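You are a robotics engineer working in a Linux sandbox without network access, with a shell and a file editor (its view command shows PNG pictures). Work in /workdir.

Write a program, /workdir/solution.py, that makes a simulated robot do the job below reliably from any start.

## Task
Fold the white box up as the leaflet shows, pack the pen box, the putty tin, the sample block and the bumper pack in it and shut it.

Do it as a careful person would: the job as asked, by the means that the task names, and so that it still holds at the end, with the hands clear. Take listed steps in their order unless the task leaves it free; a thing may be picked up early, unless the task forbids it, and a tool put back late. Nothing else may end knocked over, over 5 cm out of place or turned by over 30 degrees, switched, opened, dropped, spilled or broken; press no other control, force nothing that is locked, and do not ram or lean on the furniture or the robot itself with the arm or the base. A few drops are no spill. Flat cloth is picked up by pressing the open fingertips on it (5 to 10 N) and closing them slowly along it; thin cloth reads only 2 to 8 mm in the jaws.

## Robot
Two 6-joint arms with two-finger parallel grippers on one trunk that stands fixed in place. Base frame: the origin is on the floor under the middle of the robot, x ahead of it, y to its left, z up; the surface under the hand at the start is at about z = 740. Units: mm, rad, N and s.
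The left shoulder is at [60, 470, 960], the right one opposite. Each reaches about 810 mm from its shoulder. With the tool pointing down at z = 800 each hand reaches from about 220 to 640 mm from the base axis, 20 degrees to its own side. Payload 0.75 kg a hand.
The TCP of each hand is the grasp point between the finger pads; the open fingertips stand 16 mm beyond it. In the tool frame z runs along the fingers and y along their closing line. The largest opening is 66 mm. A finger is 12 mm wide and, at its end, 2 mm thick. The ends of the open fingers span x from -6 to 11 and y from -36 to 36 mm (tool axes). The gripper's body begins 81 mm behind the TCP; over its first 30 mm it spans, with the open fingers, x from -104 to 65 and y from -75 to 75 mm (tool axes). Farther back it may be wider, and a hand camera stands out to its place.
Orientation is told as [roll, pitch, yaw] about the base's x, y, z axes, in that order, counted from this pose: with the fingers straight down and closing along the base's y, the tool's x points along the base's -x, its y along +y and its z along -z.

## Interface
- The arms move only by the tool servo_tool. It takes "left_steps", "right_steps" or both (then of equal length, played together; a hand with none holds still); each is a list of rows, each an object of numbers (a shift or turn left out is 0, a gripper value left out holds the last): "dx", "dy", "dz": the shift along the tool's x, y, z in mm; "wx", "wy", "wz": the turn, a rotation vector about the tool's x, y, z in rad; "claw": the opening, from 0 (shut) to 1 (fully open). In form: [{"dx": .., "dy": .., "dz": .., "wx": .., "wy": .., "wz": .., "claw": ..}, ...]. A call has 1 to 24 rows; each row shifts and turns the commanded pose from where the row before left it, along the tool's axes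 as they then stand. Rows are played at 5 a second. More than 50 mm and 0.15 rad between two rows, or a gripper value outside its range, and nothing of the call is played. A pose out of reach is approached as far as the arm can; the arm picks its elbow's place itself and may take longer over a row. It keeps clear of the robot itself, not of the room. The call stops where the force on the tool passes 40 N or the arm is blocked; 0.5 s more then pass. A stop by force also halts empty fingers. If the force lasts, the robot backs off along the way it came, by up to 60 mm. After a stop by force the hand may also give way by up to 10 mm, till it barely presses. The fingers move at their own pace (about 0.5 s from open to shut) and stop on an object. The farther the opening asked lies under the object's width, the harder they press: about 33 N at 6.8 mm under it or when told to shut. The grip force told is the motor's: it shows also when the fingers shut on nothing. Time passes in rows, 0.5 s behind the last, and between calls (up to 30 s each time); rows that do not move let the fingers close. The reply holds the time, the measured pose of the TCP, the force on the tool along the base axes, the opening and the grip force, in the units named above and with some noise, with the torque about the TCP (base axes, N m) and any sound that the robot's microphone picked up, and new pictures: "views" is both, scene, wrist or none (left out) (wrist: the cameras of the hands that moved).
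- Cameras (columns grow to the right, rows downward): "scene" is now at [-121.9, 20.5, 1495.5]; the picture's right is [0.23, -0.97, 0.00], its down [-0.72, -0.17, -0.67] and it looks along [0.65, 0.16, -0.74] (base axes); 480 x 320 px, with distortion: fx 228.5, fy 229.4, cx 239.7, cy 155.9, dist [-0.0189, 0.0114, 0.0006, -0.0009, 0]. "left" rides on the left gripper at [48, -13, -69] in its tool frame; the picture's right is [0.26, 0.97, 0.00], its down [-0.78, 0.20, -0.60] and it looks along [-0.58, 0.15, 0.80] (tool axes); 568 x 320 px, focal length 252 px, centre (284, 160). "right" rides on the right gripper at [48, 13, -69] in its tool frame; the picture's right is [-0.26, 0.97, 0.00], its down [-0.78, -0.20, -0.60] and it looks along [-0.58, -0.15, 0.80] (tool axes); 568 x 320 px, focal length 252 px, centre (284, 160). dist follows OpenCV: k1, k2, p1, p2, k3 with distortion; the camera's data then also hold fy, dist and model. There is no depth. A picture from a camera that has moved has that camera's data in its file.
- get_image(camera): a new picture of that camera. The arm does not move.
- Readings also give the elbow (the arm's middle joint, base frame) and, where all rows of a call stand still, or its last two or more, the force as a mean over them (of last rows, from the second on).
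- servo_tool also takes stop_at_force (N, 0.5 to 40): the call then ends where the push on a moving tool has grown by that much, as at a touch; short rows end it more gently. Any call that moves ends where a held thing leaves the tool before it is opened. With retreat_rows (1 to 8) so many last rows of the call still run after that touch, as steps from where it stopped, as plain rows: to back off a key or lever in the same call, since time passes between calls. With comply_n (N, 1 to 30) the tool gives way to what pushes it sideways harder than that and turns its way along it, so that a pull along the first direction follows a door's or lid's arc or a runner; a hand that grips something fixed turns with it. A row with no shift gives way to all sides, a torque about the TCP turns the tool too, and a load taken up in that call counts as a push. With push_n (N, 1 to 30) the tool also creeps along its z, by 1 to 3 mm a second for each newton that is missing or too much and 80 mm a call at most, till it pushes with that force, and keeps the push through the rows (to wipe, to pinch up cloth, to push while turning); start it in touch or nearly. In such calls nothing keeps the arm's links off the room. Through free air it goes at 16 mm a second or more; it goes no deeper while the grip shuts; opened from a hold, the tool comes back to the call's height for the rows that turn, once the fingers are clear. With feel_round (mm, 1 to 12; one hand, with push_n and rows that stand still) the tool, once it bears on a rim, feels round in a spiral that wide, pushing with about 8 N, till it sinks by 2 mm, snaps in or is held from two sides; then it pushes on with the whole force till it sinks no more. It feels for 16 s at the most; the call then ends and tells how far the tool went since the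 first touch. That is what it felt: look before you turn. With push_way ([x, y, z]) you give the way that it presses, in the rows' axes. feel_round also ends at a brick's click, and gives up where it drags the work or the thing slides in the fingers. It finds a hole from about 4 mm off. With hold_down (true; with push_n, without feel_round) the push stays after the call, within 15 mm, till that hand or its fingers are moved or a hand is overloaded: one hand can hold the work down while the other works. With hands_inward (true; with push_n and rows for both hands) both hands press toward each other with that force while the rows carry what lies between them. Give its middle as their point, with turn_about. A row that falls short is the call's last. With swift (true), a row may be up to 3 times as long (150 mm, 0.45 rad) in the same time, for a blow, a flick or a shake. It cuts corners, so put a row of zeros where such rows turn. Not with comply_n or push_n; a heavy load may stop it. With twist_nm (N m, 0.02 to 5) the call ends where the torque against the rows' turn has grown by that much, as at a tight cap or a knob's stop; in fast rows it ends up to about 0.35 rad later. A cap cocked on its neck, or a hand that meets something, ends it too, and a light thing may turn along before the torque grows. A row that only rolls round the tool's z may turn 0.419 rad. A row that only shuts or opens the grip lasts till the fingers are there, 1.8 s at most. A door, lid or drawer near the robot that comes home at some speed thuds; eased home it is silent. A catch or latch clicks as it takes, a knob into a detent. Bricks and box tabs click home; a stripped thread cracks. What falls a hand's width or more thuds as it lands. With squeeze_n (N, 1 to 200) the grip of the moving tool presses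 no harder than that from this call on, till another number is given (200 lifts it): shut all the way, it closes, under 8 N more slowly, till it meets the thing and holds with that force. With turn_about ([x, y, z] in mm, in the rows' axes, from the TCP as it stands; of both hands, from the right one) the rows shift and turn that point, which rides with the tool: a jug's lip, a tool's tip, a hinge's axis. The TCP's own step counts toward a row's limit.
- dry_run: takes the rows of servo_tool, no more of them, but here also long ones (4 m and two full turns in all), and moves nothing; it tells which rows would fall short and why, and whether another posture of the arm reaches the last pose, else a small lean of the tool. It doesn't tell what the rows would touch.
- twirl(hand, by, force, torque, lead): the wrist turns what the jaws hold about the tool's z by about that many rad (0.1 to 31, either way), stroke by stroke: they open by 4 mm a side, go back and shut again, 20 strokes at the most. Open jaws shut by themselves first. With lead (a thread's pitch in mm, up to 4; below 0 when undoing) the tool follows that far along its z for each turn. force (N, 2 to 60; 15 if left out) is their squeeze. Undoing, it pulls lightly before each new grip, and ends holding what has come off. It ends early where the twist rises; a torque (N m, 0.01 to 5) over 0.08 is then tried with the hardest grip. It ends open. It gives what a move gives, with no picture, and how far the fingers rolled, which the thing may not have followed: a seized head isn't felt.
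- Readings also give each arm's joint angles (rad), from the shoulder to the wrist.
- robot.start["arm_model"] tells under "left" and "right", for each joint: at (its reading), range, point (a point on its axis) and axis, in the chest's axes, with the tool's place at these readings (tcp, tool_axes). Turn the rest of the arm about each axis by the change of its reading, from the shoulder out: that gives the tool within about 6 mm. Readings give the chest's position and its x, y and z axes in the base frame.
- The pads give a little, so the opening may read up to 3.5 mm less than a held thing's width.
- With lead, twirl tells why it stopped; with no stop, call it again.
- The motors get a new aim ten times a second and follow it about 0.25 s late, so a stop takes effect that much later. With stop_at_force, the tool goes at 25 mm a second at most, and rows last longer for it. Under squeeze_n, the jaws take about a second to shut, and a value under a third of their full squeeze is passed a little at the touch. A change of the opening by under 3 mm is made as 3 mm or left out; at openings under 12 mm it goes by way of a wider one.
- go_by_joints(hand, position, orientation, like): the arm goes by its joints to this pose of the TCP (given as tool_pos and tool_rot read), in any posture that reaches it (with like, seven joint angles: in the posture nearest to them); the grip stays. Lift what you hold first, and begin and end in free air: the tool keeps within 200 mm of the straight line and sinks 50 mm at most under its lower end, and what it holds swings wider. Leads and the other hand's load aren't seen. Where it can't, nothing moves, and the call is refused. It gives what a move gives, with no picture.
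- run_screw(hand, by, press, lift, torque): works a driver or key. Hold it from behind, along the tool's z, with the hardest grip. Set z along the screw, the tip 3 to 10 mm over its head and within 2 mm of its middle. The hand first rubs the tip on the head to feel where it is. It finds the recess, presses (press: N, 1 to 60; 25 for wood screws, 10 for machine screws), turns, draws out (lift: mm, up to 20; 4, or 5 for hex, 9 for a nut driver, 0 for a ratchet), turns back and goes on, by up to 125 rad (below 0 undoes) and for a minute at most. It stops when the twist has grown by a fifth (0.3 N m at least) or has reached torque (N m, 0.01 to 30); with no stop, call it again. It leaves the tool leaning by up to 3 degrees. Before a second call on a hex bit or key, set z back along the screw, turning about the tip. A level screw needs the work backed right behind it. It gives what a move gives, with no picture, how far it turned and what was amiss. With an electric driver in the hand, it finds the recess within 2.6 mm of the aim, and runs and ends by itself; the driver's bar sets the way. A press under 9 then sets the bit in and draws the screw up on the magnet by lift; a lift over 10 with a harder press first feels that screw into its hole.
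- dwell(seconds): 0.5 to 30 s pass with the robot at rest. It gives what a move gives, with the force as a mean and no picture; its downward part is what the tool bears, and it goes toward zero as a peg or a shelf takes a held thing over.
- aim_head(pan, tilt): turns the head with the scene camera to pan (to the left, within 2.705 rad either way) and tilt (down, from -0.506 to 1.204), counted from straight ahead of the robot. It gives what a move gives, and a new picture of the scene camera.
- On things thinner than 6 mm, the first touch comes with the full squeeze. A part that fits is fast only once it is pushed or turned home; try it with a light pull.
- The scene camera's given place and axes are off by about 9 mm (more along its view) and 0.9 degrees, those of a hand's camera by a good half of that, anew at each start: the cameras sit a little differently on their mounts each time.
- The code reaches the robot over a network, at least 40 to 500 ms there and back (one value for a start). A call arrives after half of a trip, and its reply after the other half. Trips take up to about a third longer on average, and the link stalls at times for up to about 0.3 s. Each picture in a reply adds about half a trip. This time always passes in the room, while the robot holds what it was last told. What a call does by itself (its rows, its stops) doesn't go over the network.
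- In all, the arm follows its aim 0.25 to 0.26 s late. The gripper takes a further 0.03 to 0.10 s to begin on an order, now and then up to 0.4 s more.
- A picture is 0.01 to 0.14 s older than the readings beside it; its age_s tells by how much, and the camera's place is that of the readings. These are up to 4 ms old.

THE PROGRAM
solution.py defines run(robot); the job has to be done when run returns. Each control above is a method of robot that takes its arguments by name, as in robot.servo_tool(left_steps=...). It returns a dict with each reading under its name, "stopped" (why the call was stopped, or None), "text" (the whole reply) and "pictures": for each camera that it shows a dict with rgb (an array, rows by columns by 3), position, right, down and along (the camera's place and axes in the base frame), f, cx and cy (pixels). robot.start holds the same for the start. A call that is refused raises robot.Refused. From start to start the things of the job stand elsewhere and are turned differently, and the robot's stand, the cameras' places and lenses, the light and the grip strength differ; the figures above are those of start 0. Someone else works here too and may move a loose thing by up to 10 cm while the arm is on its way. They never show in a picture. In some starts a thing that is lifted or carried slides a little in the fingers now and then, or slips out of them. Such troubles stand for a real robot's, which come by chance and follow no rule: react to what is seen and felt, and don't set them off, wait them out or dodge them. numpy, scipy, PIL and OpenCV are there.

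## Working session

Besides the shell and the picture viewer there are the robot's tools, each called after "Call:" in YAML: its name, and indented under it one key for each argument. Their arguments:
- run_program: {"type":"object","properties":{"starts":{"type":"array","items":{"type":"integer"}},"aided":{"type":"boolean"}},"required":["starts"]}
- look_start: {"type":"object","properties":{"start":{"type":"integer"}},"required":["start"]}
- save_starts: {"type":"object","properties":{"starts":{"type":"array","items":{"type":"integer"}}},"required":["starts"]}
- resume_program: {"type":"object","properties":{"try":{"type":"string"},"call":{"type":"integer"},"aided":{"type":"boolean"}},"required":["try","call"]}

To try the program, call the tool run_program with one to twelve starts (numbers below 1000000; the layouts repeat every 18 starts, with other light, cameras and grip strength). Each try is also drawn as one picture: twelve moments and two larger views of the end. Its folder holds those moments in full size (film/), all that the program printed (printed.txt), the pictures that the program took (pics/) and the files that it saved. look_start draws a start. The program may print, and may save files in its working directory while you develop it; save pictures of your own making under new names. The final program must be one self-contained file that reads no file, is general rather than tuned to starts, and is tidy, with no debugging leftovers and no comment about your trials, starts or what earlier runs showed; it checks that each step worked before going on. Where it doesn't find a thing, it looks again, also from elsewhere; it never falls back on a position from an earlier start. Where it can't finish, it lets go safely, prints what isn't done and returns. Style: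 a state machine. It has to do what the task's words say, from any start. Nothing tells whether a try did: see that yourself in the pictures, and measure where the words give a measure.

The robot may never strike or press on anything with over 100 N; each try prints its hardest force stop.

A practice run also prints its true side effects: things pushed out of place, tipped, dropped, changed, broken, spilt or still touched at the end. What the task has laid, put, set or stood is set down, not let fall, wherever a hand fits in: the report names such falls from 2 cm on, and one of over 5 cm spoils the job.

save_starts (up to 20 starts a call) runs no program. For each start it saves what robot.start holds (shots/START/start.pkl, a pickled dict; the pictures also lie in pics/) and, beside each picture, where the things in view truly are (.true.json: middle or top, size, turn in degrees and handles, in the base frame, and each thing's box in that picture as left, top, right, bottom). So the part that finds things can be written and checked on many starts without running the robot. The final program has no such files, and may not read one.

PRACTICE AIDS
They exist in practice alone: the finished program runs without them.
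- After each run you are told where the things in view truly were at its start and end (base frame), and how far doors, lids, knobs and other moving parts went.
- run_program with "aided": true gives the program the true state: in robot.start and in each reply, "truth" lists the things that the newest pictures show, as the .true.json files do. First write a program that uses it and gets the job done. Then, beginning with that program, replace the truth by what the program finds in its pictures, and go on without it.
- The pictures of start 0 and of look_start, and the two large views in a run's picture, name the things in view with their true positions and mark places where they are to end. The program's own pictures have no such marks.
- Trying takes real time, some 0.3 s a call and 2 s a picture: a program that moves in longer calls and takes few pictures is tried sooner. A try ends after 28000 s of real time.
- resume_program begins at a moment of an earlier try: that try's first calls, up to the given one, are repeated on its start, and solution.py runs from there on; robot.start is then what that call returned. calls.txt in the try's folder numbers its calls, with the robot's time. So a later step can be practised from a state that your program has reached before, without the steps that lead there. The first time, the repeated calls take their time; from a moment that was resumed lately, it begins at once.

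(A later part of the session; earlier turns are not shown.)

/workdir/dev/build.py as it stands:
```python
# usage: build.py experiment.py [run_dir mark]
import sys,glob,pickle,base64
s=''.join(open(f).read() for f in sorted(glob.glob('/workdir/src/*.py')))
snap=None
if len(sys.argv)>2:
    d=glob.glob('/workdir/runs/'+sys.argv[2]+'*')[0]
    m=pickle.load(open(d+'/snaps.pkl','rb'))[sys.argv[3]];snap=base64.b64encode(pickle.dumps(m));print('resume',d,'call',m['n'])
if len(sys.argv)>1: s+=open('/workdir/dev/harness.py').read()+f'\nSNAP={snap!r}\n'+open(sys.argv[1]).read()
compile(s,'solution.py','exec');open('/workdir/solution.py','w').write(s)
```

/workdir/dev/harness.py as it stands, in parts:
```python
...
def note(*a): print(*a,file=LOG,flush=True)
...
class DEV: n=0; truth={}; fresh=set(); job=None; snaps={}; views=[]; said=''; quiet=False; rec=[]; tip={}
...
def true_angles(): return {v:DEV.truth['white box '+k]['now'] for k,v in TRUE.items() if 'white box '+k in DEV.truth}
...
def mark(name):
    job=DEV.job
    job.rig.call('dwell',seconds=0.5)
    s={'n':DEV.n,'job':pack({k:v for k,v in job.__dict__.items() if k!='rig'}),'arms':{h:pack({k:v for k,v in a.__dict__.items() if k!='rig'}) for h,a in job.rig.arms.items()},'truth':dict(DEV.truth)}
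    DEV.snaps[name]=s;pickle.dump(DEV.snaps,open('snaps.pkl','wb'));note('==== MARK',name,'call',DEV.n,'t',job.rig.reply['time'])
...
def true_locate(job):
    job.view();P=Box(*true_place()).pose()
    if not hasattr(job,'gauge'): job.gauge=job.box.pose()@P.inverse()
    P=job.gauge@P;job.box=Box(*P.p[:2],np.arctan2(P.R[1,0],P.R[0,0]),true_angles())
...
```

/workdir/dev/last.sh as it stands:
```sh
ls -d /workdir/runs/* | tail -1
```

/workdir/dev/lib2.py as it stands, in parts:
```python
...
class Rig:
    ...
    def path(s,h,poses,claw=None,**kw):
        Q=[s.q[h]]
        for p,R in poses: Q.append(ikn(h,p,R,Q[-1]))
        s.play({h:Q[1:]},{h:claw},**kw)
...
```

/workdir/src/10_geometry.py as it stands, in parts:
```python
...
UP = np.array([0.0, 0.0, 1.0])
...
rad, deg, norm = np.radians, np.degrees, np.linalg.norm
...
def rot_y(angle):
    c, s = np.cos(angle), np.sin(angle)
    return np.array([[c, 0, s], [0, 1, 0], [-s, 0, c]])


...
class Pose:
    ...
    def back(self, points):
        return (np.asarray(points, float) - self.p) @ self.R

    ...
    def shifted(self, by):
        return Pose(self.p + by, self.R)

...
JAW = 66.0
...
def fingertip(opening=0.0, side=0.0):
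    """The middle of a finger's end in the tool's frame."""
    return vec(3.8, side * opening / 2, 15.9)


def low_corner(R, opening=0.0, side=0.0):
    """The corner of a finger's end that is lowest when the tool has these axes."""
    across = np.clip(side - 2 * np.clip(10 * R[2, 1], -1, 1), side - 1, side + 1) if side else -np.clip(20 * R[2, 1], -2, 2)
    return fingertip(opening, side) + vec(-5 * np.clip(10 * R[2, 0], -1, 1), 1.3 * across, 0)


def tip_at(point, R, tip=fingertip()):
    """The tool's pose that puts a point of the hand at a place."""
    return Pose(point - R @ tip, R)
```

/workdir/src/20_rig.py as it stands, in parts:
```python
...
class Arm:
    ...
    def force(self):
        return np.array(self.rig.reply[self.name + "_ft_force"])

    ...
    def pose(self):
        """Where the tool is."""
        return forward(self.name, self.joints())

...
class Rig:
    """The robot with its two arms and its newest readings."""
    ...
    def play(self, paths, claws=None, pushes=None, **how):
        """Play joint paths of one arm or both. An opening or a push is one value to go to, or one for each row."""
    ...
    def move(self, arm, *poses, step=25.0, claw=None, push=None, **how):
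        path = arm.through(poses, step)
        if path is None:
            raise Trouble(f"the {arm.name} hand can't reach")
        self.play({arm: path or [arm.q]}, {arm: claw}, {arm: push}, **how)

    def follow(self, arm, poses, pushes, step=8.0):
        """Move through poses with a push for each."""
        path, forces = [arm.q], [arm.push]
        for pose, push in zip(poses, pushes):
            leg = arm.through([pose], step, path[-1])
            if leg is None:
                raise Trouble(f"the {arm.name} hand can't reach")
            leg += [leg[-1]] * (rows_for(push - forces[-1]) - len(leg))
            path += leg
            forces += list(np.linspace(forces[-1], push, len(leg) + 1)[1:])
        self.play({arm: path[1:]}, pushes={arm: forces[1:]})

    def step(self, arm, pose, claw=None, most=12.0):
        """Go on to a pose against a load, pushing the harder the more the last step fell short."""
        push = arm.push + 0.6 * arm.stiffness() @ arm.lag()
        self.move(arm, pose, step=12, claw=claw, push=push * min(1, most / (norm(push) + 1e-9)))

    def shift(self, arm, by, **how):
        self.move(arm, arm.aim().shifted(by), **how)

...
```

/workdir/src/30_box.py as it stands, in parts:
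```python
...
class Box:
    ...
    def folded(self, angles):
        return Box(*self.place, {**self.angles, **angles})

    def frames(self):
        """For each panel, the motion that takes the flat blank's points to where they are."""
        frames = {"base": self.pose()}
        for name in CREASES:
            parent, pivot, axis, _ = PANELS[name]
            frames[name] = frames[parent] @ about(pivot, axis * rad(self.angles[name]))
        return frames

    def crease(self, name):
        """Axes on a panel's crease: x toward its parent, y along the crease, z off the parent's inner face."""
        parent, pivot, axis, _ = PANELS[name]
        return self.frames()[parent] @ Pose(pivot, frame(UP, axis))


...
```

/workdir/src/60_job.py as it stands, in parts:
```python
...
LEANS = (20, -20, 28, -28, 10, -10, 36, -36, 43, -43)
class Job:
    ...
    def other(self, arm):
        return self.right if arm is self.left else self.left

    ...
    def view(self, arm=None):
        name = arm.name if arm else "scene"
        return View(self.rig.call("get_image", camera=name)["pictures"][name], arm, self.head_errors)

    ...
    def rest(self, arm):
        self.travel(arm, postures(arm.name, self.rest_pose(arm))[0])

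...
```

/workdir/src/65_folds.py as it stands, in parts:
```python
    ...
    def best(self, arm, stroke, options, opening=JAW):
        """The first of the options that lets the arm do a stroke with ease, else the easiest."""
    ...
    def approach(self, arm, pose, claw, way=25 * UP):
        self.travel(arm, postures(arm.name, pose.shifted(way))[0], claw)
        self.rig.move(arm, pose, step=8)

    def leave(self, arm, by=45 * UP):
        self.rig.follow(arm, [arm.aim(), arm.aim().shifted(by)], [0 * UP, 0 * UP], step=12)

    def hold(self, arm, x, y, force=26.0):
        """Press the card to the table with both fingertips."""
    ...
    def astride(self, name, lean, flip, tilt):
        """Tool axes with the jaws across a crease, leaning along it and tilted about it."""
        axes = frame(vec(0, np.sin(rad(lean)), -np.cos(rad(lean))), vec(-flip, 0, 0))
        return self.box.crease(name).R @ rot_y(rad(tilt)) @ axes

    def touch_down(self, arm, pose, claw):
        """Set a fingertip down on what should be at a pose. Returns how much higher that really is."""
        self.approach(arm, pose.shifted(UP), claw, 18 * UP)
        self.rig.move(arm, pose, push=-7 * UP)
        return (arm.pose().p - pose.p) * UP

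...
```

Call:
resume_program:
  try: "034_start3"
  call: 114
  aided: true

```text
start 3: the program ran to its end; ended at 310 s after 15 calls; force stops 0; side effects: kit box is still touched; picture: runs/045_start3/film.png
truly, at the start (base frame, mm): white box middle [463.0, -21.0, 741.0], turned 3.0 degrees; pen box middle [423.0, 545.0, 750.0], turned 126.0 degrees; white box inside top [463.0, -20.0, 743.0], turned 3.0 degrees; putty tin middle [298.0, 387.0, 750.0], turned 30.0 degrees; sample block middle [692.0, -318.0, 749.0], turned 151.0 degrees; bumper pack middle [443.0, -331.0, 750.0], turned -142.0 degrees; white box left front ear middle [354.0, -150.0, 741.0], turned to -0.0 degrees (shut 90.0, open 0.0); white box left side middle [347.0, -28.0, 741.0], turned to 0.0 degrees (shut 90.0, open 0.0); white box front wall middle [470.0, -142.0, 741.0], turned to -0.0 degrees (shut 90.0, open 0.0); white box wall top middle [471.0, -170.0, 741.0], turned to -0.0 degrees (shut 90.0, open 0.0); white box inner wall middle [473.0, -198.0, 741.0], turned to 0.0 degrees (shut 90.0, open 0.0); white box left lid wing middle [343.0, 213.0, 741.0], turned to 0.0 degrees (shut 90.0, open 0.0); white box left back ear middle [340.0, 93.0, 741.0], turned to 0.0 degrees (shut 90.0, open 0.0); white box lid middle [449.0, 216.0, 741.0], turned to 0.0 degrees (shut 90.0, open 0.0); white box back wall middle [456.0, 100.0, 741.0], turned to -0.0 degrees (shut 90.0, open 0.0); white box right front ear middle [586.0, -137.0, 741.0], turned to -0.0 degrees (shut 90.0, open 0.0)
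truly, at the end (base frame, mm): white box middle [419.0, -43.0, 741.0], turned 1.0 degrees; pen box middle [423.0, 545.0, 750.0], turned 126.0 degrees; white box inside top [418.0, -42.0, 743.0], turned 1.0 degrees; putty tin middle [298.0, 387.0, 750.0], turned 30.0 degrees; bumper pack middle [443.0, -331.0, 750.0], turned -142.0 degrees; white box back wall middle [416.0, 78.0, 742.0], turned to 0.0 degrees (shut 90.0, open 0.0); white box inner wall middle [422.0, -220.0, 742.0], turned to -0.4 degrees (shut 90.0, open 0.0); white box wall top middle [421.0, -193.0, 742.0], turned to -0.4 degrees (shut 90.0, open 0.0); white box front wall middle [421.0, -165.0, 742.0], turned to 1.0 degrees (shut 90.0, open 0.0); white box left side middle [318.0, -45.0, 764.0], turned to 68.3 degrees (shut 90.0, open 0.0); white box right side middle [520.0, -42.0, 764.0], turned to 66.3 degrees (shut 90.0, open 0.0); white box right front ear middle [497.0, -145.0, 775.0], turned to 69.8 degrees (shut 90.0, open 0.0); white box left back ear middle [316.0, 76.0, 764.0], turned to 0.0 degrees (shut 90.0, open 0.0); white box left front ear middle [346.0, -147.0, 775.0], turned to 71.4 degrees (shut 90.0, open 0.0); white box right back ear middle [518.0, 79.0, 764.0], turned to 0.0 degrees (shut 90.0, open 0.0); white box lid middle [414.0, 194.0, 742.0], turned to -0.0 degrees (shut 90.0, open 0.0)
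truly, parts that move: white box left front ear turns from 90 (shut) to 0 (open) degrees: -0 at the start, -0 to 71.5 on the way, 71.4 at the end; white box left side turns from 90 (shut) to 0 (open) degrees: 0 at the start, 0 to 68.3 on the way, 68.3 at the end; white box front wall turns from 90 (shut) to 0 (open) degrees: -0 at the start, -0 to 14.3 on the way, 1 at the end; white box wall top turns from 90 (shut) to 0 (open) degrees: -0 at the start, -0.4 to 12.9 on the way, -0.4 at the end; white box inner wall turns from 90 (shut) to 0 (open) degrees: 0 at the start, -0.4 to 11.7 on the way, -0.4 at the end; white box left lid wing turns from 90 (shut) to 0 (open) degrees: 0 at the start, 0 to 0 on the way, 0 at the end; white box left back ear turns from 90 (shut) to 0 (open) degrees: 0 at the start, 0 to 0 on the way, 0 at the end; white box lid turns from 90 (shut) to 0 (open) degrees: 0 at the start, 0 to 0 on the way, -0 at the end
```

```bash
cd /workdir; sed 's/s-=68 s+=66 //' $(dev/last.sh)/log.txt
```

```text
115 get_image   [418 -44 741 y1 t0] fe-=72 fe+=74
best right 1.0 (20, -1)
116 R7 [ -4.6 -202.4 20. ] e[-0.1 -0.2 0.1] F[ 5 2 -2] o66.0 g0   [418 -44 741 y1 t0] fe-=72 fe+=70
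117 R3 [ -7.4 -202.3 1.2] e[-2.7 -0.1 -0.8] F[-2 -1 2] o66.0 g0   
118 R1 [ -7. -201.9 1. ] e[-2.3 0.3 0.2] F[ 1 -1 11] o65.9 g0   
119 R5 [ -3.7 -197.3 1.2] e[ 1.3 -2.1 0.1] F[ -3 -13 8] o66.0 g0   
120 R4 [ -4.3 -196.2 12.3] e[-0.7 0.6 -0.6] F[-1 -9 -1] o66.0 g0   [418 -44 741 y1 t0] fe-=72 fe+=70 front=4 rim=3 inner=2
121 R4 [ -3.7 -193.7 24.7] e[-0.2 1.2 0.3] F[ 1 -9 -1] o66.0 g0   [419 -44 741 y1 t0] fe-=72 fe+=70 front=6 rim=8 inner=7
122 R4 [ -4.1 -189. 35.3] e[-0.8 2.7 -0.3] F[ 1 -9 -1] o66.0 g0   [419 -44 741 y1 t0] fe-=72 fe+=70 front=10 rim=11 inner=10
123 R4 [ -4.4 -184.1 46.1] e[-1.3 3.1 -0.4] F[ 1 -8 -2] o66.0 g0   [419 -43 741 y1 t0] fe-=72 fe+=70 front=14 rim=13 inner=12
124 R4 [ -12.8 -162.8 57.4] e[-10.4 18.5 1.1] F[-1 -1 -2] o66.0 g0   [419 -43 741 y1 t0] fe-=71 fe+=70
125 R4 [ -11.5 -160.3 65.6] e[-8.7 14.2 -0.2] F[ 0 0 -3] o66.0 g0   
127 R7 [ -4.7 -208.3 65.8] e[ 0. -0.4 -0.3] F[ 4 2 -1] o66.0 g0   
==== MARK lifted call 129 t 310.1
```

```bash
cd /workdir
python3 - <<'E'
p='/workdir/src/20_rig.py';s=open(p).read()
s=s.replace('''    def follow(self, arm, poses, pushes, step=8.0):
        """Move through poses with a push for each."""''','''    def follow(self, arm, poses, pushes, step=8.0, holder=None):
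        """Move through poses with a push for each, while a hand that holds the work pushes back."""''')
s=s.replace('''        self.play({arm: path[1:]}, pushes={arm: forces[1:]})
''','''        paths, pushes = {arm: path[1:]}, {arm: forces[1:]}
        if holder:
            paths[holder], pushes[holder] = [holder.q], [holder.push * UP - force * (0.55, 0.55, 0) for force in forces[1:]]
        self.play(paths, pushes=pushes)
''')
open(p,'w').write(s)
E
cat > dev/e.py <<'E'
def pry(job,arm,name,W,along,bite,end=30,n=16):
    rig=job.rig;H=job.other(arm);C=job.box.crease(name);inward=C.R[:,0];AN=np.linspace(0,end,n+1)
    def stroke(lean,flip):
        Rm=job.astride(name,lean,flip,-5)
        return [tip_at(C(t),Rm,low_corner(Rm,JAW,flip)) for t in [(-W-7,along,-1.2)]+[rot_y(rad(a))@(-W,along,-1.2) for a in AN]]
    opt=job.best(arm,stroke,itertools.product(LEANS,(1,-1)));P=stroke(*opt)
    DEV.tip[arm.name]=fingertip(JAW,opt[1]);DEV.quiet=True
    h=job.touch_down(arm,P[0],1.0);P=[p.shifted(h) for p in P];DEV.quiet=False
    rig.follow(arm,[P[0],P[1],P[1]],[0*UP,6*inward,bite*inward-4*UP],holder=H)
    met=arm.pose().p-P[1].p
    for i in range(0,n,4): rig.follow(arm,[p.shifted(met) for p in P[2:]][i:i+4],[C.R@rot_y(rad(a))@(bite,0,min(a/13,1)*150/W) for a in AN[1:]][i:i+4],holder=H)
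    rig.follow(arm,[P[-1],P[0].shifted(25*UP)],[0*UP]*2,step=12,holder=H);true_locate(job)
def experiment(job):
    rig,L,R=job.rig,job.left,job.right;job.front_arm,job.lid_arm=R,L
    DEV.quiet=True;job.hold(L,0,40);true_locate(job);DEV.quiet=False
    for n,s in (('side+',-1),('side-',1)):
        for bite in (14,11,17):
            pry(job,R,n,49.5,-10*s,bite)
            if job.box.angles[n]>4: break
E
python3 dev/build.py dev/e.py 029 placed
```

```text
resume /workdir/runs/029_start3 call 65
```

Call:
resume_program:
  try: "029_start3"
  call: 65
  aided: true

```text
start 3: the program ran to its end; ended at 234 s after 45 calls; force stops 0; side effects: kit box is still touched; picture: runs/046_start3/film.png
truly, at the start (base frame, mm): white box middle [463.0, -21.0, 741.0], turned 3.0 degrees; pen box middle [423.0, 545.0, 750.0], turned 126.0 degrees; white box inside top [463.0, -20.0, 743.0], turned 3.0 degrees; putty tin middle [298.0, 387.0, 750.0], turned 30.0 degrees; sample block middle [692.0, -318.0, 749.0], turned 151.0 degrees; bumper pack middle [443.0, -331.0, 750.0], turned -142.0 degrees; white box left front ear middle [354.0, -150.0, 741.0], turned to -0.0 degrees (shut 90.0, open 0.0); white box left side middle [347.0, -28.0, 741.0], turned to 0.0 degrees (shut 90.0, open 0.0); white box front wall middle [470.0, -142.0, 741.0], turned to -0.0 degrees (shut 90.0, open 0.0); white box wall top middle [471.0, -170.0, 741.0], turned to -0.0 degrees (shut 90.0, open 0.0); white box inner wall middle [473.0, -198.0, 741.0], turned to 0.0 degrees (shut 90.0, open 0.0); white box left lid wing middle [343.0, 213.0, 741.0], turned to 0.0 degrees (shut 90.0, open 0.0); white box left back ear middle [340.0, 93.0, 741.0], turned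 to 0.0 degrees (shut 90.0, open 0.0); white box lid middle [449.0, 216.0, 741.0], turned to 0.0 degrees (shut 90.0, open 0.0); white box back wall middle [456.0, 100.0, 741.0], turned to -0.0 degrees (shut 90.0, open 0.0); white box right front ear middle [586.0, -137.0, 741.0], turned to -0.0 degrees (shut 90.0, open 0.0)
truly, at the end (base frame, mm): white box middle [406.0, -43.0, 741.0], turned -4.0 degrees; pen box middle [423.0, 545.0, 750.0], turned 126.0 degrees; white box inside top [406.0, -42.0, 743.0], turned -4.0 degrees; putty tin middle [298.0, 387.0, 750.0], turned 30.0 degrees; sample block middle [692.0, -318.0, 749.0], turned 151.0 degrees; bumper pack middle [443.0, -331.0, 750.0], turned -142.0 degrees; white box left side middle [290.0, -36.0, 744.0], turned to 6.0 degrees (shut 90.0, open 0.0); white box back wall middle [414.0, 78.0, 741.0], turned to 0.0 degrees (shut 90.0, open 0.0); white box right side middle [522.0, -51.0, 742.0], turned to 0.1 degrees (shut 90.0, open 0.0); white box left front ear middle [283.0, -158.0, 744.0], turned to 0.0 degrees (shut 90.0, open 0.0); white box left back ear middle [299.0, 85.0, 744.0], turned to 0.1 degrees (shut 90.0, open 0.0); white box front wall middle [398.0, -164.0, 742.0], turned to 0.0 degrees (shut 90.0, open 0.0); white box wall top middle [396.0, -192.0, 742.0], turned to -0.0 degrees (shut 90.0, open 0.0); white box right front ear middle [514.0, -173.0, 742.0], turned to 0.0 degrees (shut 90.0, open 0.0); white box lid middle [422.0, 193.0, 742.0], turned to -0.0 degrees (shut 90.0, open 0.0); white box inner wall middle [395.0, -220.0, 742.0], turned to -0.0 degrees (shut 90.0, open 0.0)
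truly, parts that move: white box left front ear turns from 90 (shut) to 0 (open) degrees: -0 at the start, -0 to -0 on the way, 0 at the end; white box left side turns from 90 (shut) to 0 (open) degrees: 0 at the start, 0 to 23.7 on the way, 6 at the end; white box front wall turns from 90 (shut) to 0 (open) degrees: -0 at the start, -0 to -0 on the way, 0 at the end; white box wall top turns from 90 (shut) to 0 (open) degrees: -0 at the start, -0 to -0 on the way, -0 at the end; white box inner wall turns from 90 (shut) to 0 (open) degrees: 0 at the start, 0 to 0 on the way, -0 at the end; white box left lid wing turns from 90 (shut) to 0 (open) degrees: 0 at the start, 0 to 0 on the way, 0 at the end; white box left back ear turns from 90 (shut) to 0 (open) degrees: 0 at the start, 0 to 0.1 on the way, 0.1 at the end; white box lid turns from 90 (shut) to 0 (open) degrees: 0 at the start, 0 to 0 on the way, -0 at the end
```

```bash
cd /workdir; sed 's/ o6[0-9.]* g0//g' $(dev/last.sh)/log.txt
```

```text
best left 1.0 (20, 30)
best right 1.0 (-28, 1)
73 L6 [-0.8 35.3 3.7] e[-2.2 -0.4 -0.3] F[-7 -3 16] R6 [140.1 -2.9 1.7] e[1.4 2.6 1. ] F[19 2 7]   [421 -47 741 y1 t0] 
74 L4 [-0.1 37.1 3.2] e[-1.5 1.5 -0.8] F[-8 -1 16] R4 [137.4 -4.6 3.4] e[-2.3 -1.7 -4.2] F[16 -1 -3]   [419 -46 741 y1 t0] s+=3
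75 L4 [-0.1 37.1 3.2] e[-1.5 1.5 -0.8] F[-8 -2 18] o66.0 g1 R4 [136.9 -4.7 9.7] e[-1.7 -1.8 -4.3] F[21 2 -4]   [418 -46 741 y1 t0] s+=10
76 L4 [ 0.8 38. 3.6] e[-0.6 2.3 -0.4] F[-5 -2 15] R4 [82.6 38.1 7.6] e[-53.7 37.7 -11.1] F[ 5 6 -3]   [416 -46 741 y0 t0] 
77 L4 [ 0.9 38.1 3.4] e[-0.5 2.4 -0.6] F[-5 -2 18] R4 [83.6 30.8 6.8] e[-49.9 30.8 -17.4] F[ 7 5 -2]   
78 L6 [ 0.3 37.4 3.6] e[-1.1 1.7 -0.4] F[ 3 1 31] R6 [144.6 -4.1 25.3] e[-1. 1.5 0.1] F[-7 -3 1]   
best right 1.0 (-28, 1)
83 L5 [ 4.3 36.4 3.1] e[-1.9 2.4 -0.9] F[-8 -1 16] R5 [140.6 -4.6 1.2] e[ 2. 0.9 -0.2] F[17 4 7]   [415 -46 741 y-1 t0] 
84 L4 [ 3.8 36.9 3.1] e[-2.4 2.9 -0.9] F[-8 2 18] R4 [138.4 -5.8 4.9] e[-1.8 -0.9 -2.2] F[13 0 -4] o66.0 g1   [414 -45 741 y-1 t0] s+=4
85 L4 [ 3.8 36.9 3.1] e[-2.4 2.9 -0.9] F[-9 1 19] R4 [136.8 -6.2 10.8] e[-2.3 -1.4 -2.7] F[19 5 -4]   [413 -45 741 y-1 t0] s+=12
86 L4 [ 3.6 37.2 2.9] e[-2.6 3.2 -1.1] F[-8 1 18] R4 [91.9 27.8 11.2] e[-45. 29.7 -7.3] F[ 2 3 -1]   [412 -45 741 y-2 t0] 
87 L4 [ 4.5 37.1 3.1] e[-1.6 3.1 -0.9] F[-5 0 19] R4 [93.2 23.8 11.8] e[-41. 26. -12.6] F[ 6 5 -2]   
88 L5 [ 4.6 36.7 3.1] e[-1.6 2.7 -0.9] F[ 1 3 32] R5 [145. -7.1 25.9] e[-0.6 -1.3 -0.3] F[-6 -5 2]   
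best right 1.0 (-20, 1)
93 L6 [ 6.8 37.4 3.3] e[-2. 3.5 -0.7] F[-11 1 17] R6 [140.2 -3. 0.5] e[1.6 2.1 0.2] F[18 -2 8]   
94 L4 [ 7.7 38.5 3.4] e[-1.1 4.6 -0.6] F[-12 2 19] R4 [136.1 -4.9 3.2] e[-3.7 -1.7 -3. ] F[21 3 -3]   [408 -44 741 y-3 t0] s+=3
95 L4 [ 8.3 39.4 3.2] e[-0.6 5.5 -0.8] F[-11 3 19] R4 [133.5 -5.4 6.7] e[-5.2 -2.3 -5.8] F[16 -4 -2]   [406 -43 741 y-4 t0] s+=6
96 L4 [ 9.5 39.7 2.6] e[ 0.7 5.8 -1.4] F[-9 3 18] R4 [70.8 38.1 7.1] e[-65.5 37.7 -9.9] F[0 0 0]   [404 -42 741 y-5 t0] 
97 L4 [10.7 39.6 3.1] e[ 1.8 5.7 -0.9] F[-6 0 19] R4 [71.5 33.8 3.6] e[-62.1 33.7 -19.1] F[ 3 4 -2]   [405 -42 741 y-5 t0] 
98 L7 [10.6 38.6 3.4] e[ 1.8 4.7 -0.6] F[ 1 3 32] R7 [145.6 -5.6 23.9] e[ 0. -0.3 -1. ] F[-6 -5 1]   [405 -43 741 y-5 t0] 
best right 1.0 (20, 1)
104 L6 [16.2 36.7 4. ] e[ 1.8 4.7 -0. ] F[ 8 1 29] R6 [-138.4 -4.2 1.5] e[0.1 1.2 1.5] F[-18 -7 9]   [405 -43 741 y-4 t0] 
105 L4 [15.9 37. 3.8] e[ 1.5 5. -0.2] F[10 1 29] R4 [-138.7 -4.5 4.9] e[-0.5 -0.6 -3.4] F[-14 -1 -4]   [405 -43 741 y-4 t0] s-=4
106 L4 [15.9 37. 3.8] e[ 1.5 5. -0.2] F[12 1 28] R4 [-138.2 -4.4 10. ] e[-1.1 -0.5 -4.8] F[-15 1 -4]   [405 -43 741 y-4 t0] s-=10
107 L4 [15.5 37.1 2.7] e[ 1. 5. -1.3] F[10 0 24] R4 [-136.3 -5.5 15. ] e[-1.1 -1.7 -5.8] F[-15 2 -4]   [406 -43 741 y-4 t0] s-=16
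108 L4 [15.7 36.6 3. ] e[ 1.2 4.6 -1. ] F[ 8 -1 26] R4 [-133.9 -6.5 20.8] e[-1.4 -2.7 -6. ] F[-14 3 -4]   [406 -43 741 y-4 t0] s-=24
109 L6 [16. 36.5 4.4] e[1.5 4.4 0.4] F[ 1 0 17] R6 [-144.9 -4.9 25.1] e[0.6 0.3 0. ] F[ 2 4 -2]   [406 -43 741 y-4 t0] s-=6
```

```bash
cd /workdir; cat > dev/e.py <<'E'
def pry(job,arm,name,W,along,bite,opt,tilt=5,end=26,n=20):
    rig=job.rig;H=job.other(arm);C=job.box.crease(name);inward=C.R[:,0];AN=np.linspace(0,end,n+1)
    def stroke(lean,flip):
        Rm=job.astride(name,lean,flip,-tilt)
        return [tip_at(C(t),Rm,low_corner(Rm,JAW,flip)) for t in [(-W-7,along,-1.2)]+[rot_y(rad(a))@(-W,along,-1.2) for a in AN]]
    P=stroke(*opt);lc=low_corner(P[0].R,JAW,opt[1])
    DEV.quiet=True
    h=job.touch_down(arm,P[0],1.0);P=[p.shifted(h) for p in P]
    def say(t):
        job.view(arm);a=true_angles()[name];p=C.back(arm.pose()(lc))
        note(t,DEV.n,'ang',a,'tip',p,'n %.1f'%(p[2]-h[2]-W*np.sin(rad(a))),'F',(arm.force()@C.R).round(),'H',(H.force()@C.R).round(),DEV.truth['white box']['centre'][:2]);return a
    say('down')
    rig.follow(arm,[P[0],P[1],P[1]],[0*UP,6*inward,bite*inward-4*UP],holder=H);say('in')
    met=arm.pose().p-P[1].p;top=0
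    for p,a in zip(P[2:],AN[1:]):
        rig.follow(arm,[p.shifted(met)],[C.R@rot_y(rad(a))@(bite,0,min(a/13,1)*150/W)],holder=H);b=say(round(a,1));top=max(top,b)
        if b<top-3: break
    rig.follow(arm,[p,P[0].shifted(25*UP)],[0*UP]*2,step=12,holder=H);true_locate(job)
def experiment(job):
    rig,L,R=job.rig,job.left,job.right;job.front_arm,job.lid_arm=R,L
    DEV.quiet=True;job.hold(L,0,30,31);true_locate(job)
    pry(job,R,'side+',49.5,0,10,(-28,1))
E
python3 dev/build.py dev/e.py 029 placed
```

```text
resume /workdir/runs/029_start3 call 65
```

Call:
resume_program:
  try: "029_start3"
  call: 65
  aided: true

```text
start 3: the program ran to its end; ended at 204 s after 52 calls; force stops 0; side effects: kit box is still touched; picture: runs/047_start3/film.png
truly, at the start (base frame, mm): white box middle [463.0, -21.0, 741.0], turned 3.0 degrees; pen box middle [423.0, 545.0, 750.0], turned 126.0 degrees; white box inside top [463.0, -20.0, 743.0], turned 3.0 degrees; putty tin middle [298.0, 387.0, 750.0], turned 30.0 degrees; sample block middle [692.0, -318.0, 749.0], turned 151.0 degrees; bumper pack middle [443.0, -331.0, 750.0], turned -142.0 degrees; white box left front ear middle [354.0, -150.0, 741.0], turned to -0.0 degrees (shut 90.0, open 0.0); white box left side middle [347.0, -28.0, 741.0], turned to 0.0 degrees (shut 90.0, open 0.0); white box front wall middle [470.0, -142.0, 741.0], turned to -0.0 degrees (shut 90.0, open 0.0); white box wall top middle [471.0, -170.0, 741.0], turned to -0.0 degrees (shut 90.0, open 0.0); white box inner wall middle [473.0, -198.0, 741.0], turned to 0.0 degrees (shut 90.0, open 0.0); white box left lid wing middle [343.0, 213.0, 741.0], turned to 0.0 degrees (shut 90.0, open 0.0); white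 box left back ear middle [340.0, 93.0, 741.0], turned to 0.0 degrees (shut 90.0, open 0.0); white box lid middle [449.0, 216.0, 741.0], turned to 0.0 degrees (shut 90.0, open 0.0); white box back wall middle [456.0, 100.0, 741.0], turned to -0.0 degrees (shut 90.0, open 0.0); white box right front ear middle [586.0, -137.0, 741.0], turned to -0.0 degrees (shut 90.0, open 0.0)
truly, at the end (base frame, mm): white box middle [418.0, -46.0, 741.0], turned 1.0 degrees; pen box middle [423.0, 545.0, 750.0], turned 126.0 degrees; white box inside top [418.0, -45.0, 743.0], turned 1.0 degrees; putty tin middle [298.0, 387.0, 750.0], turned 30.0 degrees; sample block middle [692.0, -318.0, 749.0], turned 151.0 degrees; bumper pack middle [443.0, -331.0, 750.0], turned -142.0 degrees; white box right side middle [534.0, -45.0, 744.0], turned to 6.5 degrees (shut 90.0, open 0.0); white box back wall middle [417.0, 75.0, 741.0], turned to 0.0 degrees (shut 90.0, open 0.0); white box right front ear middle [536.0, -167.0, 744.0], turned to 0.0 degrees (shut 90.0, open 0.0); white box left side middle [302.0, -48.0, 742.0], turned to 0.0 degrees (shut 90.0, open 0.0); white box left back ear middle [301.0, 73.0, 742.0], turned to 0.0 degrees (shut 90.0, open 0.0); white box front wall middle [420.0, -168.0, 742.0], turned to 0.0 degrees (shut 90.0, open 0.0); white box wall top middle [420.0, -195.0, 742.0], turned to -0.0 degrees (shut 90.0, open 0.0); white box left front ear middle [304.0, -170.0, 742.0], turned to 0.0 degrees (shut 90.0, open 0.0); white box inner wall middle [421.0, -223.0, 742.0], turned to -0.0 degrees (shut 90.0, open 0.0); white box lid middle [415.0, 191.0, 741.0], turned to -0.0 degrees (shut 90.0, open 0.0)
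truly, parts that move: white box left front ear turns from 90 (shut) to 0 (open) degrees: -0 at the start, -0 to -0 on the way, 0 at the end; white box left side turns from 90 (shut) to 0 (open) degrees: 0 at the start, 0 to 0 on the way, 0 at the end; white box front wall turns from 90 (shut) to 0 (open) degrees: -0 at the start, -0 to -0 on the way, 0 at the end; white box wall top turns from 90 (shut) to 0 (open) degrees: -0 at the start, -0 to -0 on the way, -0 at the end; white box inner wall turns from 90 (shut) to 0 (open) degrees: 0 at the start, 0 to 0 on the way, -0 at the end; white box left lid wing turns from 90 (shut) to 0 (open) degrees: 0 at the start, 0 to 0 on the way, 0 at the end; white box left back ear turns from 90 (shut) to 0 (open) degrees: 0 at the start, 0 to 0 on the way, 0 at the end; white box lid turns from 90 (shut) to 0 (open) degrees: 0 at the start, 0 to 0 on the way, -0 at the end
```

```bash
cd /workdir; sed 's/ o6[0-9.]* g0//g' $(dev/last.sh)/log.txt
```

```text
best left 1.0 (20, 30)
down 73 ang 0.0 tip [-54.6  -1.1  -2. ] n -1.1 F [ 2.  2. 10.] H [-5.  6. 29.] [422.0, -47.0]
in 75 ang -0.0 tip [-51.6  -2.3  -0.7] n 0.1 F [-9.  1.  7.] H [ 4.  3. 21.] [421.0, -47.0]
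1.3 77 ang 0.0 tip [-50.1  -2.8  -0.8] n -0.0 F [-2.  5.  2.] H [ 4.  4. 20.] [420.0, -47.0]
2.6 79 ang 1.8 tip [-50.2  -2.4  -0.4] n -1.1 F [-16.  -2.  -4.] H [ 4.  4. 20.] [420.0, -47.0]
3.9 81 ang 5.5 tip [-50.9  -2.6   3.9] n 0.0 F [-10.   0.  -3.] H [ 4.  5. 20.] [420.0, -47.0]
5.2 83 ang 5.8 tip [-50.3  -2.2   4.2] n 0.0 F [-15.  -2.  -3.] H [ 3.  4. 21.] [420.0, -47.0]
6.5 85 ang 6.0 tip [-50.3  -2.2   4.2] n -0.1 F [-16.  -3.  -3.] H [ 6.  3. 22.] [420.0, -46.0]
7.8 87 ang 7.6 tip [-50.3  -1.7   5.3] n -0.4 F [-18.  -5.  -4.] H [ 6.  2. 21.] [420.0, -46.0]
9.1 89 ang 8.9 tip [-48.8  -2.3   5.5] n -1.3 F [-18.  -5.  -4.] H [ 5.  3. 21.] [420.0, -46.0]
10.4 91 ang 9.0 tip [-49.1  -2.5   6.8] n -0.1 F [-14.  -3.  -5.] H [ 6.  3. 21.] [420.0, -46.0]
11.7 93 ang 9.2 tip [-49.1  -2.5   6.8] n -0.3 F [-15.  -3.  -4.] H [ 6.  2. 21.] [420.0, -46.0]
13.0 95 ang 9.6 tip [-49.   -2.2   6.4] n -1.1 F [-16.  -3.  -5.] H [ 6.  2. 21.] [420.0, -46.0]
14.3 97 ang 11.0 tip [-48.7  -2.4   8.2] n -0.4 F [-19.  -4.  -5.] H [ 6.  2. 23.] [419.0, -46.0]
15.6 99 ang 11.9 tip [-48.3  -2.1   8.8] n -0.6 F [-19.  -5.  -5.] H [ 6.  2. 21.] [419.0, -46.0]
16.9 101 ang 12.9 tip [-48.6  -2.3  10.4] n 0.1 F [-18.  -5.  -5.] H [ 7.  3. 22.] [419.0, -46.0]
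18.2 103 ang 14.1 tip [-48.   -1.9  10.3] n -1.0 F [-19.  -4.  -5.] H [ 8.  1. 22.] [419.0, -46.0]
19.5 105 ang 14.9 tip [-47.5  -1.6  11.1] n -0.8 F [-20.  -4.  -6.] H [ 6.  2. 22.] [419.0, -46.0]
20.8 107 ang 17.1 tip [-46.8  -1.8  13.5] n -0.3 F [-19.  -6.  -5.] H [ 7.  2. 23.] [419.0, -46.0]
22.1 109 ang 18.7 tip [-46.7  -1.6  14.4] n -0.7 F [-19.  -6.  -4.] H [ 7.  1. 22.] [419.0, -46.0]
23.4 111 ang 19.7 tip [-45.9  -1.5  14.7] n -1.2 F [-19.  -6.  -4.] H [ 7.  1. 22.] [418.0, -46.0]
24.7 113 ang 20.8 tip [-45.6  -1.3  15.9] n -0.9 F [-18.  -6.  -4.] H [ 5.  3. 23.] [418.0, -46.0]
26.0 115 ang 21.1 tip [-45.9  -1.3  16.6] n -0.4 F [-17.  -3.  -2.] H [ 6.  2. 24.] [418.0, -46.0]
```

```bash
cd /workdir
cat > dev/e.py <<'E'
def grip(job,arm,name,W,along,depth=16):
    rig=job.rig;C=job.box.crease(name);a=job.box.angles[name]
    def stroke(lean,flip):
        Rm=job.astride(name,lean,flip,a-90)
        return [tip_at(C(rot_y(rad(a))@(-W+d,along,0)),Rm) for d in (depth,-25)]
    P=stroke(*job.best(arm,stroke,itertools.product(LEANS,(1,-1)),30))
    job.approach(arm,P[0],0.45,P[1].p-P[0].p);rig.play({arm:[arm.q]*4},{arm:0.0})
    return P
def experiment(job):
    rig,L,R=job.rig,job.left,job.right;job.front_arm,job.lid_arm=R,L
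    job.leave(L,70*UP);job.rest(R);true_locate(job)
    G=grip(job,L,'side-',49.5,-30);rig.shift(L,42*UP,step=8);job.view()
    note([DEV.truth['white box '+n]['centre'] for n in ('inner wall','lid') ])
    C=job.box.crease('front');inward=C.R[:,0];W=101.1
    def stroke(lean,flip):
        Rm=job.astride('front',lean,flip,-45)
        return [tip_at(C((u,0,-1.2)),Rm,low_corner(Rm,JAW,flip)) for u in (-W+12,-W-20)]
    lean,flip=opt=job.best(R,stroke,itertools.product((0,)+LEANS,(1,-1)));P=stroke(*opt)
    DEV.tip['right']=fingertip(JAW,flip)
    job.approach(R,P[1].shifted(3*UP),1.0);rig.move(R,P[0].shifted(3*UP),step=8);rig.move(R,P[0],push=-10*UP)
    rig.move(L,G[0].shifted(15*UP),step=8);rig.play({L:[L.q]*3},{L:0.45});rig.move(L,G[1].shifted(15*UP),step=12);job.view(R)
    job.hold(L,0,55,20);true_locate(job)
    mark('wedged')
    def at(front,rim,inner,r,tilt,opening,side,off=-1.5):
        F=job.box.folded({'front':front,'rim':rim,'inner':inner}).frames()['inner']
        return tip_at(F((0,-152.3-r,off)),job.astride('front',lean,flip,-tilt),fingertip(opening,side))
    rig.move(R,P[0].shifted(8*UP),push=2*inward+UP)
    for a in np.linspace(15,100,8):
        rig.step(R,at(a,5,5,30,45-a/7,JAW,flip,-1.5-max(0,40-a)*0.3));job.view()
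    mark('up')
    for b in (30,50,70,90,110,130):
        rig.step(R,at(100,b/2,b/2,33,30-b/5,JAW,flip));job.view();note('   push',R.push@C.R)
    job.view(R);job.view(L)
    mark('over')
E
python3 dev/build.py dev/e.py 034 ears
```

```text
resume /workdir/runs/034_start3 call 114
```

Call:
resume_program:
  try: "034_start3"
  call: 114
  aided: true

```text
start 3: the program ran to its end; ended at 341 s after 31 calls; force stops 0; side effects: kit box is still touched; kit box inner is still touched; picture: runs/048_start3/film.png
truly, at the start (base frame, mm): white box middle [463.0, -21.0, 741.0], turned 3.0 degrees; pen box middle [423.0, 545.0, 750.0], turned 126.0 degrees; white box inside top [463.0, -20.0, 743.0], turned 3.0 degrees; putty tin middle [298.0, 387.0, 750.0], turned 30.0 degrees; sample block middle [692.0, -318.0, 749.0], turned 151.0 degrees; bumper pack middle [443.0, -331.0, 750.0], turned -142.0 degrees; white box left front ear middle [354.0, -150.0, 741.0], turned to -0.0 degrees (shut 90.0, open 0.0); white box left side middle [347.0, -28.0, 741.0], turned to 0.0 degrees (shut 90.0, open 0.0); white box front wall middle [470.0, -142.0, 741.0], turned to -0.0 degrees (shut 90.0, open 0.0); white box wall top middle [471.0, -170.0, 741.0], turned to -0.0 degrees (shut 90.0, open 0.0); white box inner wall middle [473.0, -198.0, 741.0], turned to 0.0 degrees (shut 90.0, open 0.0); white box left lid wing middle [343.0, 213.0, 741.0], turned to 0.0 degrees (shut 90.0, open 0.0); white box left back ear middle [340.0, 93.0, 741.0], turned to 0.0 degrees (shut 90.0, open 0.0); white box lid middle [449.0, 216.0, 741.0], turned to 0.0 degrees (shut 90.0, open 0.0); white box back wall middle [456.0, 100.0, 741.0], turned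 to -0.0 degrees (shut 90.0, open 0.0); white box right front ear middle [586.0, -137.0, 741.0], turned to -0.0 degrees (shut 90.0, open 0.0)
truly, at the end (base frame, mm): white box middle [420.0, -43.0, 741.0], turned 2.0 degrees; pen box middle [423.0, 545.0, 750.0], turned 126.0 degrees; white box inside top [420.0, -41.0, 743.0], turned 2.0 degrees; putty tin middle [298.0, 387.0, 750.0], turned 30.0 degrees; sample block middle [692.0, -318.0, 749.0], turned 151.0 degrees; bumper pack middle [443.0, -331.0, 750.0], turned -142.0 degrees; white box inner wall middle [424.0, -187.0, 805.0], turned to 6.6 degrees (shut 90.0, open 0.0); white box wall top middle [424.0, -174.0, 781.0], turned to 7.8 degrees (shut 90.0, open 0.0); white box back wall middle [417.0, 79.0, 741.0], turned to 0.0 degrees (shut 90.0, open 0.0); white box front wall middle [423.0, -156.0, 760.0], turned to 48.1 degrees (shut 90.0, open 0.0); white box left front ear middle [346.0, -147.0, 776.0], turned to 71.4 degrees (shut 90.0, open 0.0); white box right front ear middle [499.0, -142.0, 775.0], turned to 73.7 degrees (shut 90.0, open 0.0); white box right side middle [522.0, -40.0, 764.0], turned to 66.1 degrees (shut 90.0, open 0.0); white box left side middle [318.0, -45.0, 764.0], turned to 64.4 degrees (shut 90.0, open 0.0); white box right back ear middle [518.0, 81.0, 764.0], turned to 0.0 degrees (shut 90.0, open 0.0); white box left back ear middle [315.0, 75.0, 764.0], turned to 0.0 degrees (shut 90.0, open 0.0)
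truly, parts that move: white box left front ear turns from 90 (shut) to 0 (open) degrees: -0 at the start, -0 to 71.5 on the way, 71.4 at the end; white box left side turns from 90 (shut) to 0 (open) degrees: 0 at the start, 0 to 68.3 on the way, 64.4 at the end; white box front wall turns from 90 (shut) to 0 (open) degrees: -0 at the start, -0 to 48.1 on the way, 48.1 at the end; white box wall top turns from 90 (shut) to 0 (open) degrees: -0 at the start, -0 to 7.8 on the way, 7.8 at the end; white box inner wall turns from 90 (shut) to 0 (open) degrees: 0 at the start, 0 to 6.7 on the way, 6.6 at the end; white box left lid wing turns from 90 (shut) to 0 (open) degrees: 0 at the start, 0 to 0 on the way, 0 at the end; white box left back ear turns from 90 (shut) to 0 (open) degrees: 0 at the start, 0 to 0 on the way, 0 at the end; white box lid turns from 90 (shut) to 0 (open) degrees: 0 at the start, 0 to 0 on the way, 0 at the end
```

```bash
cd /workdir; sed 's/ o6[0-9.]* g0//g' $(dev/last.sh)/log.txt | cut -c1-170
```

```text
115 L9 [ 2.7 46.5 73.7] e[-1.6 -0.7 -0.3] F[ 0 1 -2]   [420 -45 742 y1 t0] s-=68 s+=66 fe-=72 fe+=74
116 R17 [-126.4 -433.3 243.3] e[-1.3 -0. 0.4] F[2 1 1] o0.0 g3   
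best left 1.0 (-10, -1)
118 L10 [-122.1 -30.4 69.2] e[-3. -0.4 -0. ] F[-1 3 1] o30.0 g0   
119 L6 [-104.3 -29.5 30.5] e[-0.4 0.5 -0.6] F[-2 6 1] o30.0 g0   
120 L4 [-103.5 -30.5 30.5] e[ 0.4 -0.5 -0.6] F[-2 4 2] o1.9 g25   [420 -45 741 y1 t0] s-=68 s+=66 fe-=71 fe+=74
121 L6 [-102.9 -29.2 72.7] e[ 1. 0.8 -0.4] F[ 0 -2 -3] o1.9 g25   [418 -44 766 y1 t11] s-=58 s+=66 fe-=71 fe+=74
[[422.0, -220.0, 766.0], [415.0, 192.0, 741.0]]
best right 1.0 (0, 1)
123 R24 [ 3.1 -247.5 107. ] e[-0.6 0. 0.2] F[-3 -1 1]   [418 -45 768 y2 t11] s-=58 s+=66 fe-=71 fe+=74
124 R10 [ -0.2 -216.5 28.2] e[-0.1 -0.7 -0.5] F[-3 -1 0]   [419 -45 769 y2 t11] s-=57 s+=66 fe-=71 fe+=74
125 R4 [ -1. -216.3 4.4] e[-0.9 -0.5 0.7] F[-3 -1 3]   
126 R4 [ -0.5 -184. 3.2] e[-0.5 -0.2 -0.5] F[-3 -1 2]   [419 -46 770 y2 t11] s-=57 s+=66 fe-=71 fe+=74
127 R2 [ 0.6 -184.4 -0.4] e[ 0.7 -0.6 -1.1] F[ 3 0 13]   
128 L4 [-102.9 -28.9 45.4] e[ 1. 1.1 -0.7] F[ 0 -1 2] o1.9 g25   [420 -44 751 y1 t4] s-=64 s+=66 fe-=71 fe+=74
129 L3 [-103.1 -28. 43.6] e[ 0.8 2. -2.6] F[0 1 1] o29.9 g0   [420 -44 745 y2 t2] s-=64 s+=66 fe-=71 fe+=74
130 L4 [-119.3 -30. 83.2] e[-0.2 0. -1. ] F[ 1 -6 -2] o29.9 g0   
best left 1.0 (20, 30)
132 L8 [ 3.3 53. 62.6] e[ 2. 2.2 -1.4] F[ 3 -4 -2]   
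133 L8 [ 2. 51.2 4.9] e[0.8 0.4 0.9] F[-3 3 4] o66.0 g1   [420 -44 743 y2 t1] s-=64 s+=66 fe-=71 fe+=74 front=3
134 L3 [ 1.6 51.7 3.1] e[ 0.3 0.9 -0.9] F[ 3 -4 20]   [420 -43 741 y2 t0] s-=64 s+=66 fe-=71 fe+=74 front=5 rim=2 inner=2
==== MARK wedged call 136 t 332.1
137 R2 [ -3.4 -185. 8.2] e[-0.9 1.3 -0.4] F[ 0 -3 -3] o65.9 g1   [420 -43 741 y2 t0] s-=64 s+=66 fe-=71 fe+=74 front=8 rim=4 inner=3
138 R2 [ -1.1 -180.3 18.9] e[-1. 0.8 -0.6] F[-1 -2 -3] o66.0 g2   [420 -43 741 y2 t0] s-=64 s+=66 fe-=71 fe+=74 front=12 rim=6 inner=5
140 R2 [ -1.6 -171.6 39.2] e[-1.5 1.4 -0.6] F[-1 0 -4] o65.9 g1   [420 -43 741 y2 t0] s-=64 s+=66 fe-=71 fe+=74 front=24 rim=8 inner=7
142 R2 [ -1.2 -158.7 57.5] e[-1.2 1.4 0.2] F[ 0 -2 -5] o66.0 g1   [420 -43 741 y2 t0] s-=64 s+=66 fe-=71 fe+=74 front=37 rim=8 inner=7
144 R2 [ -0.2 -146.6 68.9] e[-0.1 -0.1 -0.7] F[-1 -2 -4] o66.0 g1   [420 -43 741 y2 t0] s-=64 s+=66 fe-=71 fe+=74 front=48 rim=8 inner=7
Traceback (most recent call last):
  File "solution.py", line 1083, in run
    try: experiment(job)
         ~~~~~~~~~~^^^^^
  File "solution.py", line 1119, in experiment
    rig.step(R,at(a,5,5,30,45-a/7,JAW,flip,-1.5-max(0,40-a)*0.3));job.view()
    ~~~~~~~~^^^^^^^^^^^^^^^^^^^^^^^^^^^^^^^^^^^^^^^^^^^^^^^^^^^^^
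  File "solution.py", line 348, in step
    self.move(arm, pose, step=12, claw=claw, push=push * min(1, most / (norm(push) + 1e-9)))
    ~~~~~~~~~^^^^^^^^^^^^^^^^^^^^^^^^^^^^^^^^^^^^^^^^^^^^^^^^^^^^^^^^^^^^^^^^^^^^^^^^^^^^^^^
  File "solution.py", line 327, in move
    raise Trouble(f"the {arm.name} hand can't reach")
<run_path>.Trouble: the right hand can't reach
```

```bash
cd /workdir
python3 - <<'E'
p='/workdir/dev/e.py';s=open(p).read()
a=s.index("    def at(front");b=s.index("    rig.move(R,P[0].shifted(8*UP)")
at=s[a:b];s=s[:a]+s[b:]
at=at.replace("def at(front","def at(lean,flip,front")
s=s.replace("    def stroke(lean,flip):\n        Rm=job.astride('front'",at+"    def stroke(lean,flip):\n        Rm=job.astride('front'")
s=s.replace("for u in (-W+12,-W-20)]","for u in (-W+12,-W-20)]+[at(lean,flip,a,5,5,30,45-a/4,JAW,flip,-1.5-max(0,40-a)*0.3) for a in np.linspace(15,100,7)]+[at(lean,flip,100,b/2,b/2,33,20-b/7,JAW,flip) for b in (30,50,70,90,110,130)]")
s=s[:s.index("    for a in np.linspace(15,100,8)")]+'''    for p in P[2:9]: rig.step(R,p)
    mark('up')
    for p in P[9:]:
        rig.step(R,p);note('   push',R.push@C.R)
    job.view(R);job.view(L);job.view()
    mark('over')
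'''
s=s.replace("    job.leave(L,70","    DEV.quiet=True;job.leave(L,70").replace("    mark('wedged')","    mark('wedged');DEV.quiet=False")
open(p,'w').write(s)
E
python3 dev/build.py dev/e.py 034 ears
```

```text
resume /workdir/runs/034_start3 call 114
```

Call:
resume_program:
  try: "034_start3"
  call: 114
  aided: true

```text
start 3: the program ran to its end; ended at 344 s after 34 calls; force stops 1, the hardest at 40 N; side effects: kit box is still touched; kit box inner is still touched; picture: runs/049_start3/film.png
truly, at the start (base frame, mm): white box middle [463.0, -21.0, 741.0], turned 3.0 degrees; pen box middle [423.0, 545.0, 750.0], turned 126.0 degrees; white box inside top [463.0, -20.0, 743.0], turned 3.0 degrees; putty tin middle [298.0, 387.0, 750.0], turned 30.0 degrees; sample block middle [692.0, -318.0, 749.0], turned 151.0 degrees; bumper pack middle [443.0, -331.0, 750.0], turned -142.0 degrees; white box left front ear middle [354.0, -150.0, 741.0], turned to -0.0 degrees (shut 90.0, open 0.0); white box left side middle [347.0, -28.0, 741.0], turned to 0.0 degrees (shut 90.0, open 0.0); white box front wall middle [470.0, -142.0, 741.0], turned to -0.0 degrees (shut 90.0, open 0.0); white box wall top middle [471.0, -170.0, 741.0], turned to -0.0 degrees (shut 90.0, open 0.0); white box inner wall middle [473.0, -198.0, 741.0], turned to 0.0 degrees (shut 90.0, open 0.0); white box left lid wing middle [343.0, 213.0, 741.0], turned to 0.0 degrees (shut 90.0, open 0.0); white box left back ear middle [340.0, 93.0, 741.0], turned to 0.0 degrees (shut 90.0, open 0.0); white box lid middle [449.0, 216.0, 741.0], turned to 0.0 degrees (shut 90.0, open 0.0); white box back wall middle [456.0, 100.0, 741.0], turned to -0.0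 degrees (shut 90.0, open 0.0); white box right front ear middle [586.0, -137.0, 741.0], turned to -0.0 degrees (shut 90.0, open 0.0)
truly, at the end (base frame, mm): white box middle [426.0, -37.0, 741.0], turned 3.0 degrees; pen box middle [423.0, 545.0, 750.0], turned 126.0 degrees; white box inside top [426.0, -36.0, 743.0], turned 3.0 degrees; putty tin middle [298.0, 387.0, 750.0], turned 30.0 degrees; sample block middle [692.0, -318.0, 749.0], turned 151.0 degrees; bumper pack middle [443.0, -325.0, 750.0], turned -143.0 degrees; white box inner wall middle [429.0, -105.0, 814.0], turned to 7.4 degrees (shut 90.0, open 0.0); white box wall top middle [430.0, -122.0, 792.0], turned to 17.4 degrees (shut 90.0, open 0.0); white box back wall middle [420.0, 84.0, 742.0], turned to 0.3 degrees (shut 90.0, open 0.0); white box front wall middle [430.0, -129.0, 766.0], turned to 102.6 degrees (shut 90.0, open 0.0); white box right front ear middle [512.0, -113.0, 776.0], turned to 117.9 degrees (shut 90.0, open 0.0); white box right side middle [530.0, -32.0, 762.0], turned to 57.8 degrees (shut 90.0, open 0.0); white box left side middle [322.0, -42.0, 763.0], turned to 59.0 degrees (shut 90.0, open 0.0); white box right back ear middle [524.0, 88.0, 762.0], turned to 0.0 degrees (shut 90.0, open 0.0); white box left front ear middle [347.0, -120.0, 776.0], turned to 119.2 degrees (shut 90.0, open 0.0); white box lid middle [414.0, 200.0, 742.0], turned to -0.3 degrees (shut 90.0, open 0.0)
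truly, parts that move: white box left front ear turns from 90 (shut) to 0 (open) degrees: -0 at the start, -0 to 124.8 on the way, 119.2 at the end; white box left side turns from 90 (shut) to 0 (open) degrees: 0 at the start, 0 to 68.3 on the way, 59 at the end; white box front wall turns from 90 (shut) to 0 (open) degrees: -0 at the start, -0 to 103.5 on the way, 102.6 at the end; white box wall top turns from 90 (shut) to 0 (open) degrees: -0 at the start, -0 to 22.6 on the way, 17.4 at the end; white box inner wall turns from 90 (shut) to 0 (open) degrees: 0 at the start, 0 to 12.6 on the way, 7.4 at the end; white box left lid wing turns from 90 (shut) to 0 (open) degrees: 0 at the start, 0 to 0 on the way, 0 at the end; white box left back ear turns from 90 (shut) to 0 (open) degrees: 0 at the start, 0 to 0 on the way, 0 at the end; white box lid turns from 90 (shut) to 0 (open) degrees: 0 at the start, -0.3 to 0 on the way, -0.3 at the end
```

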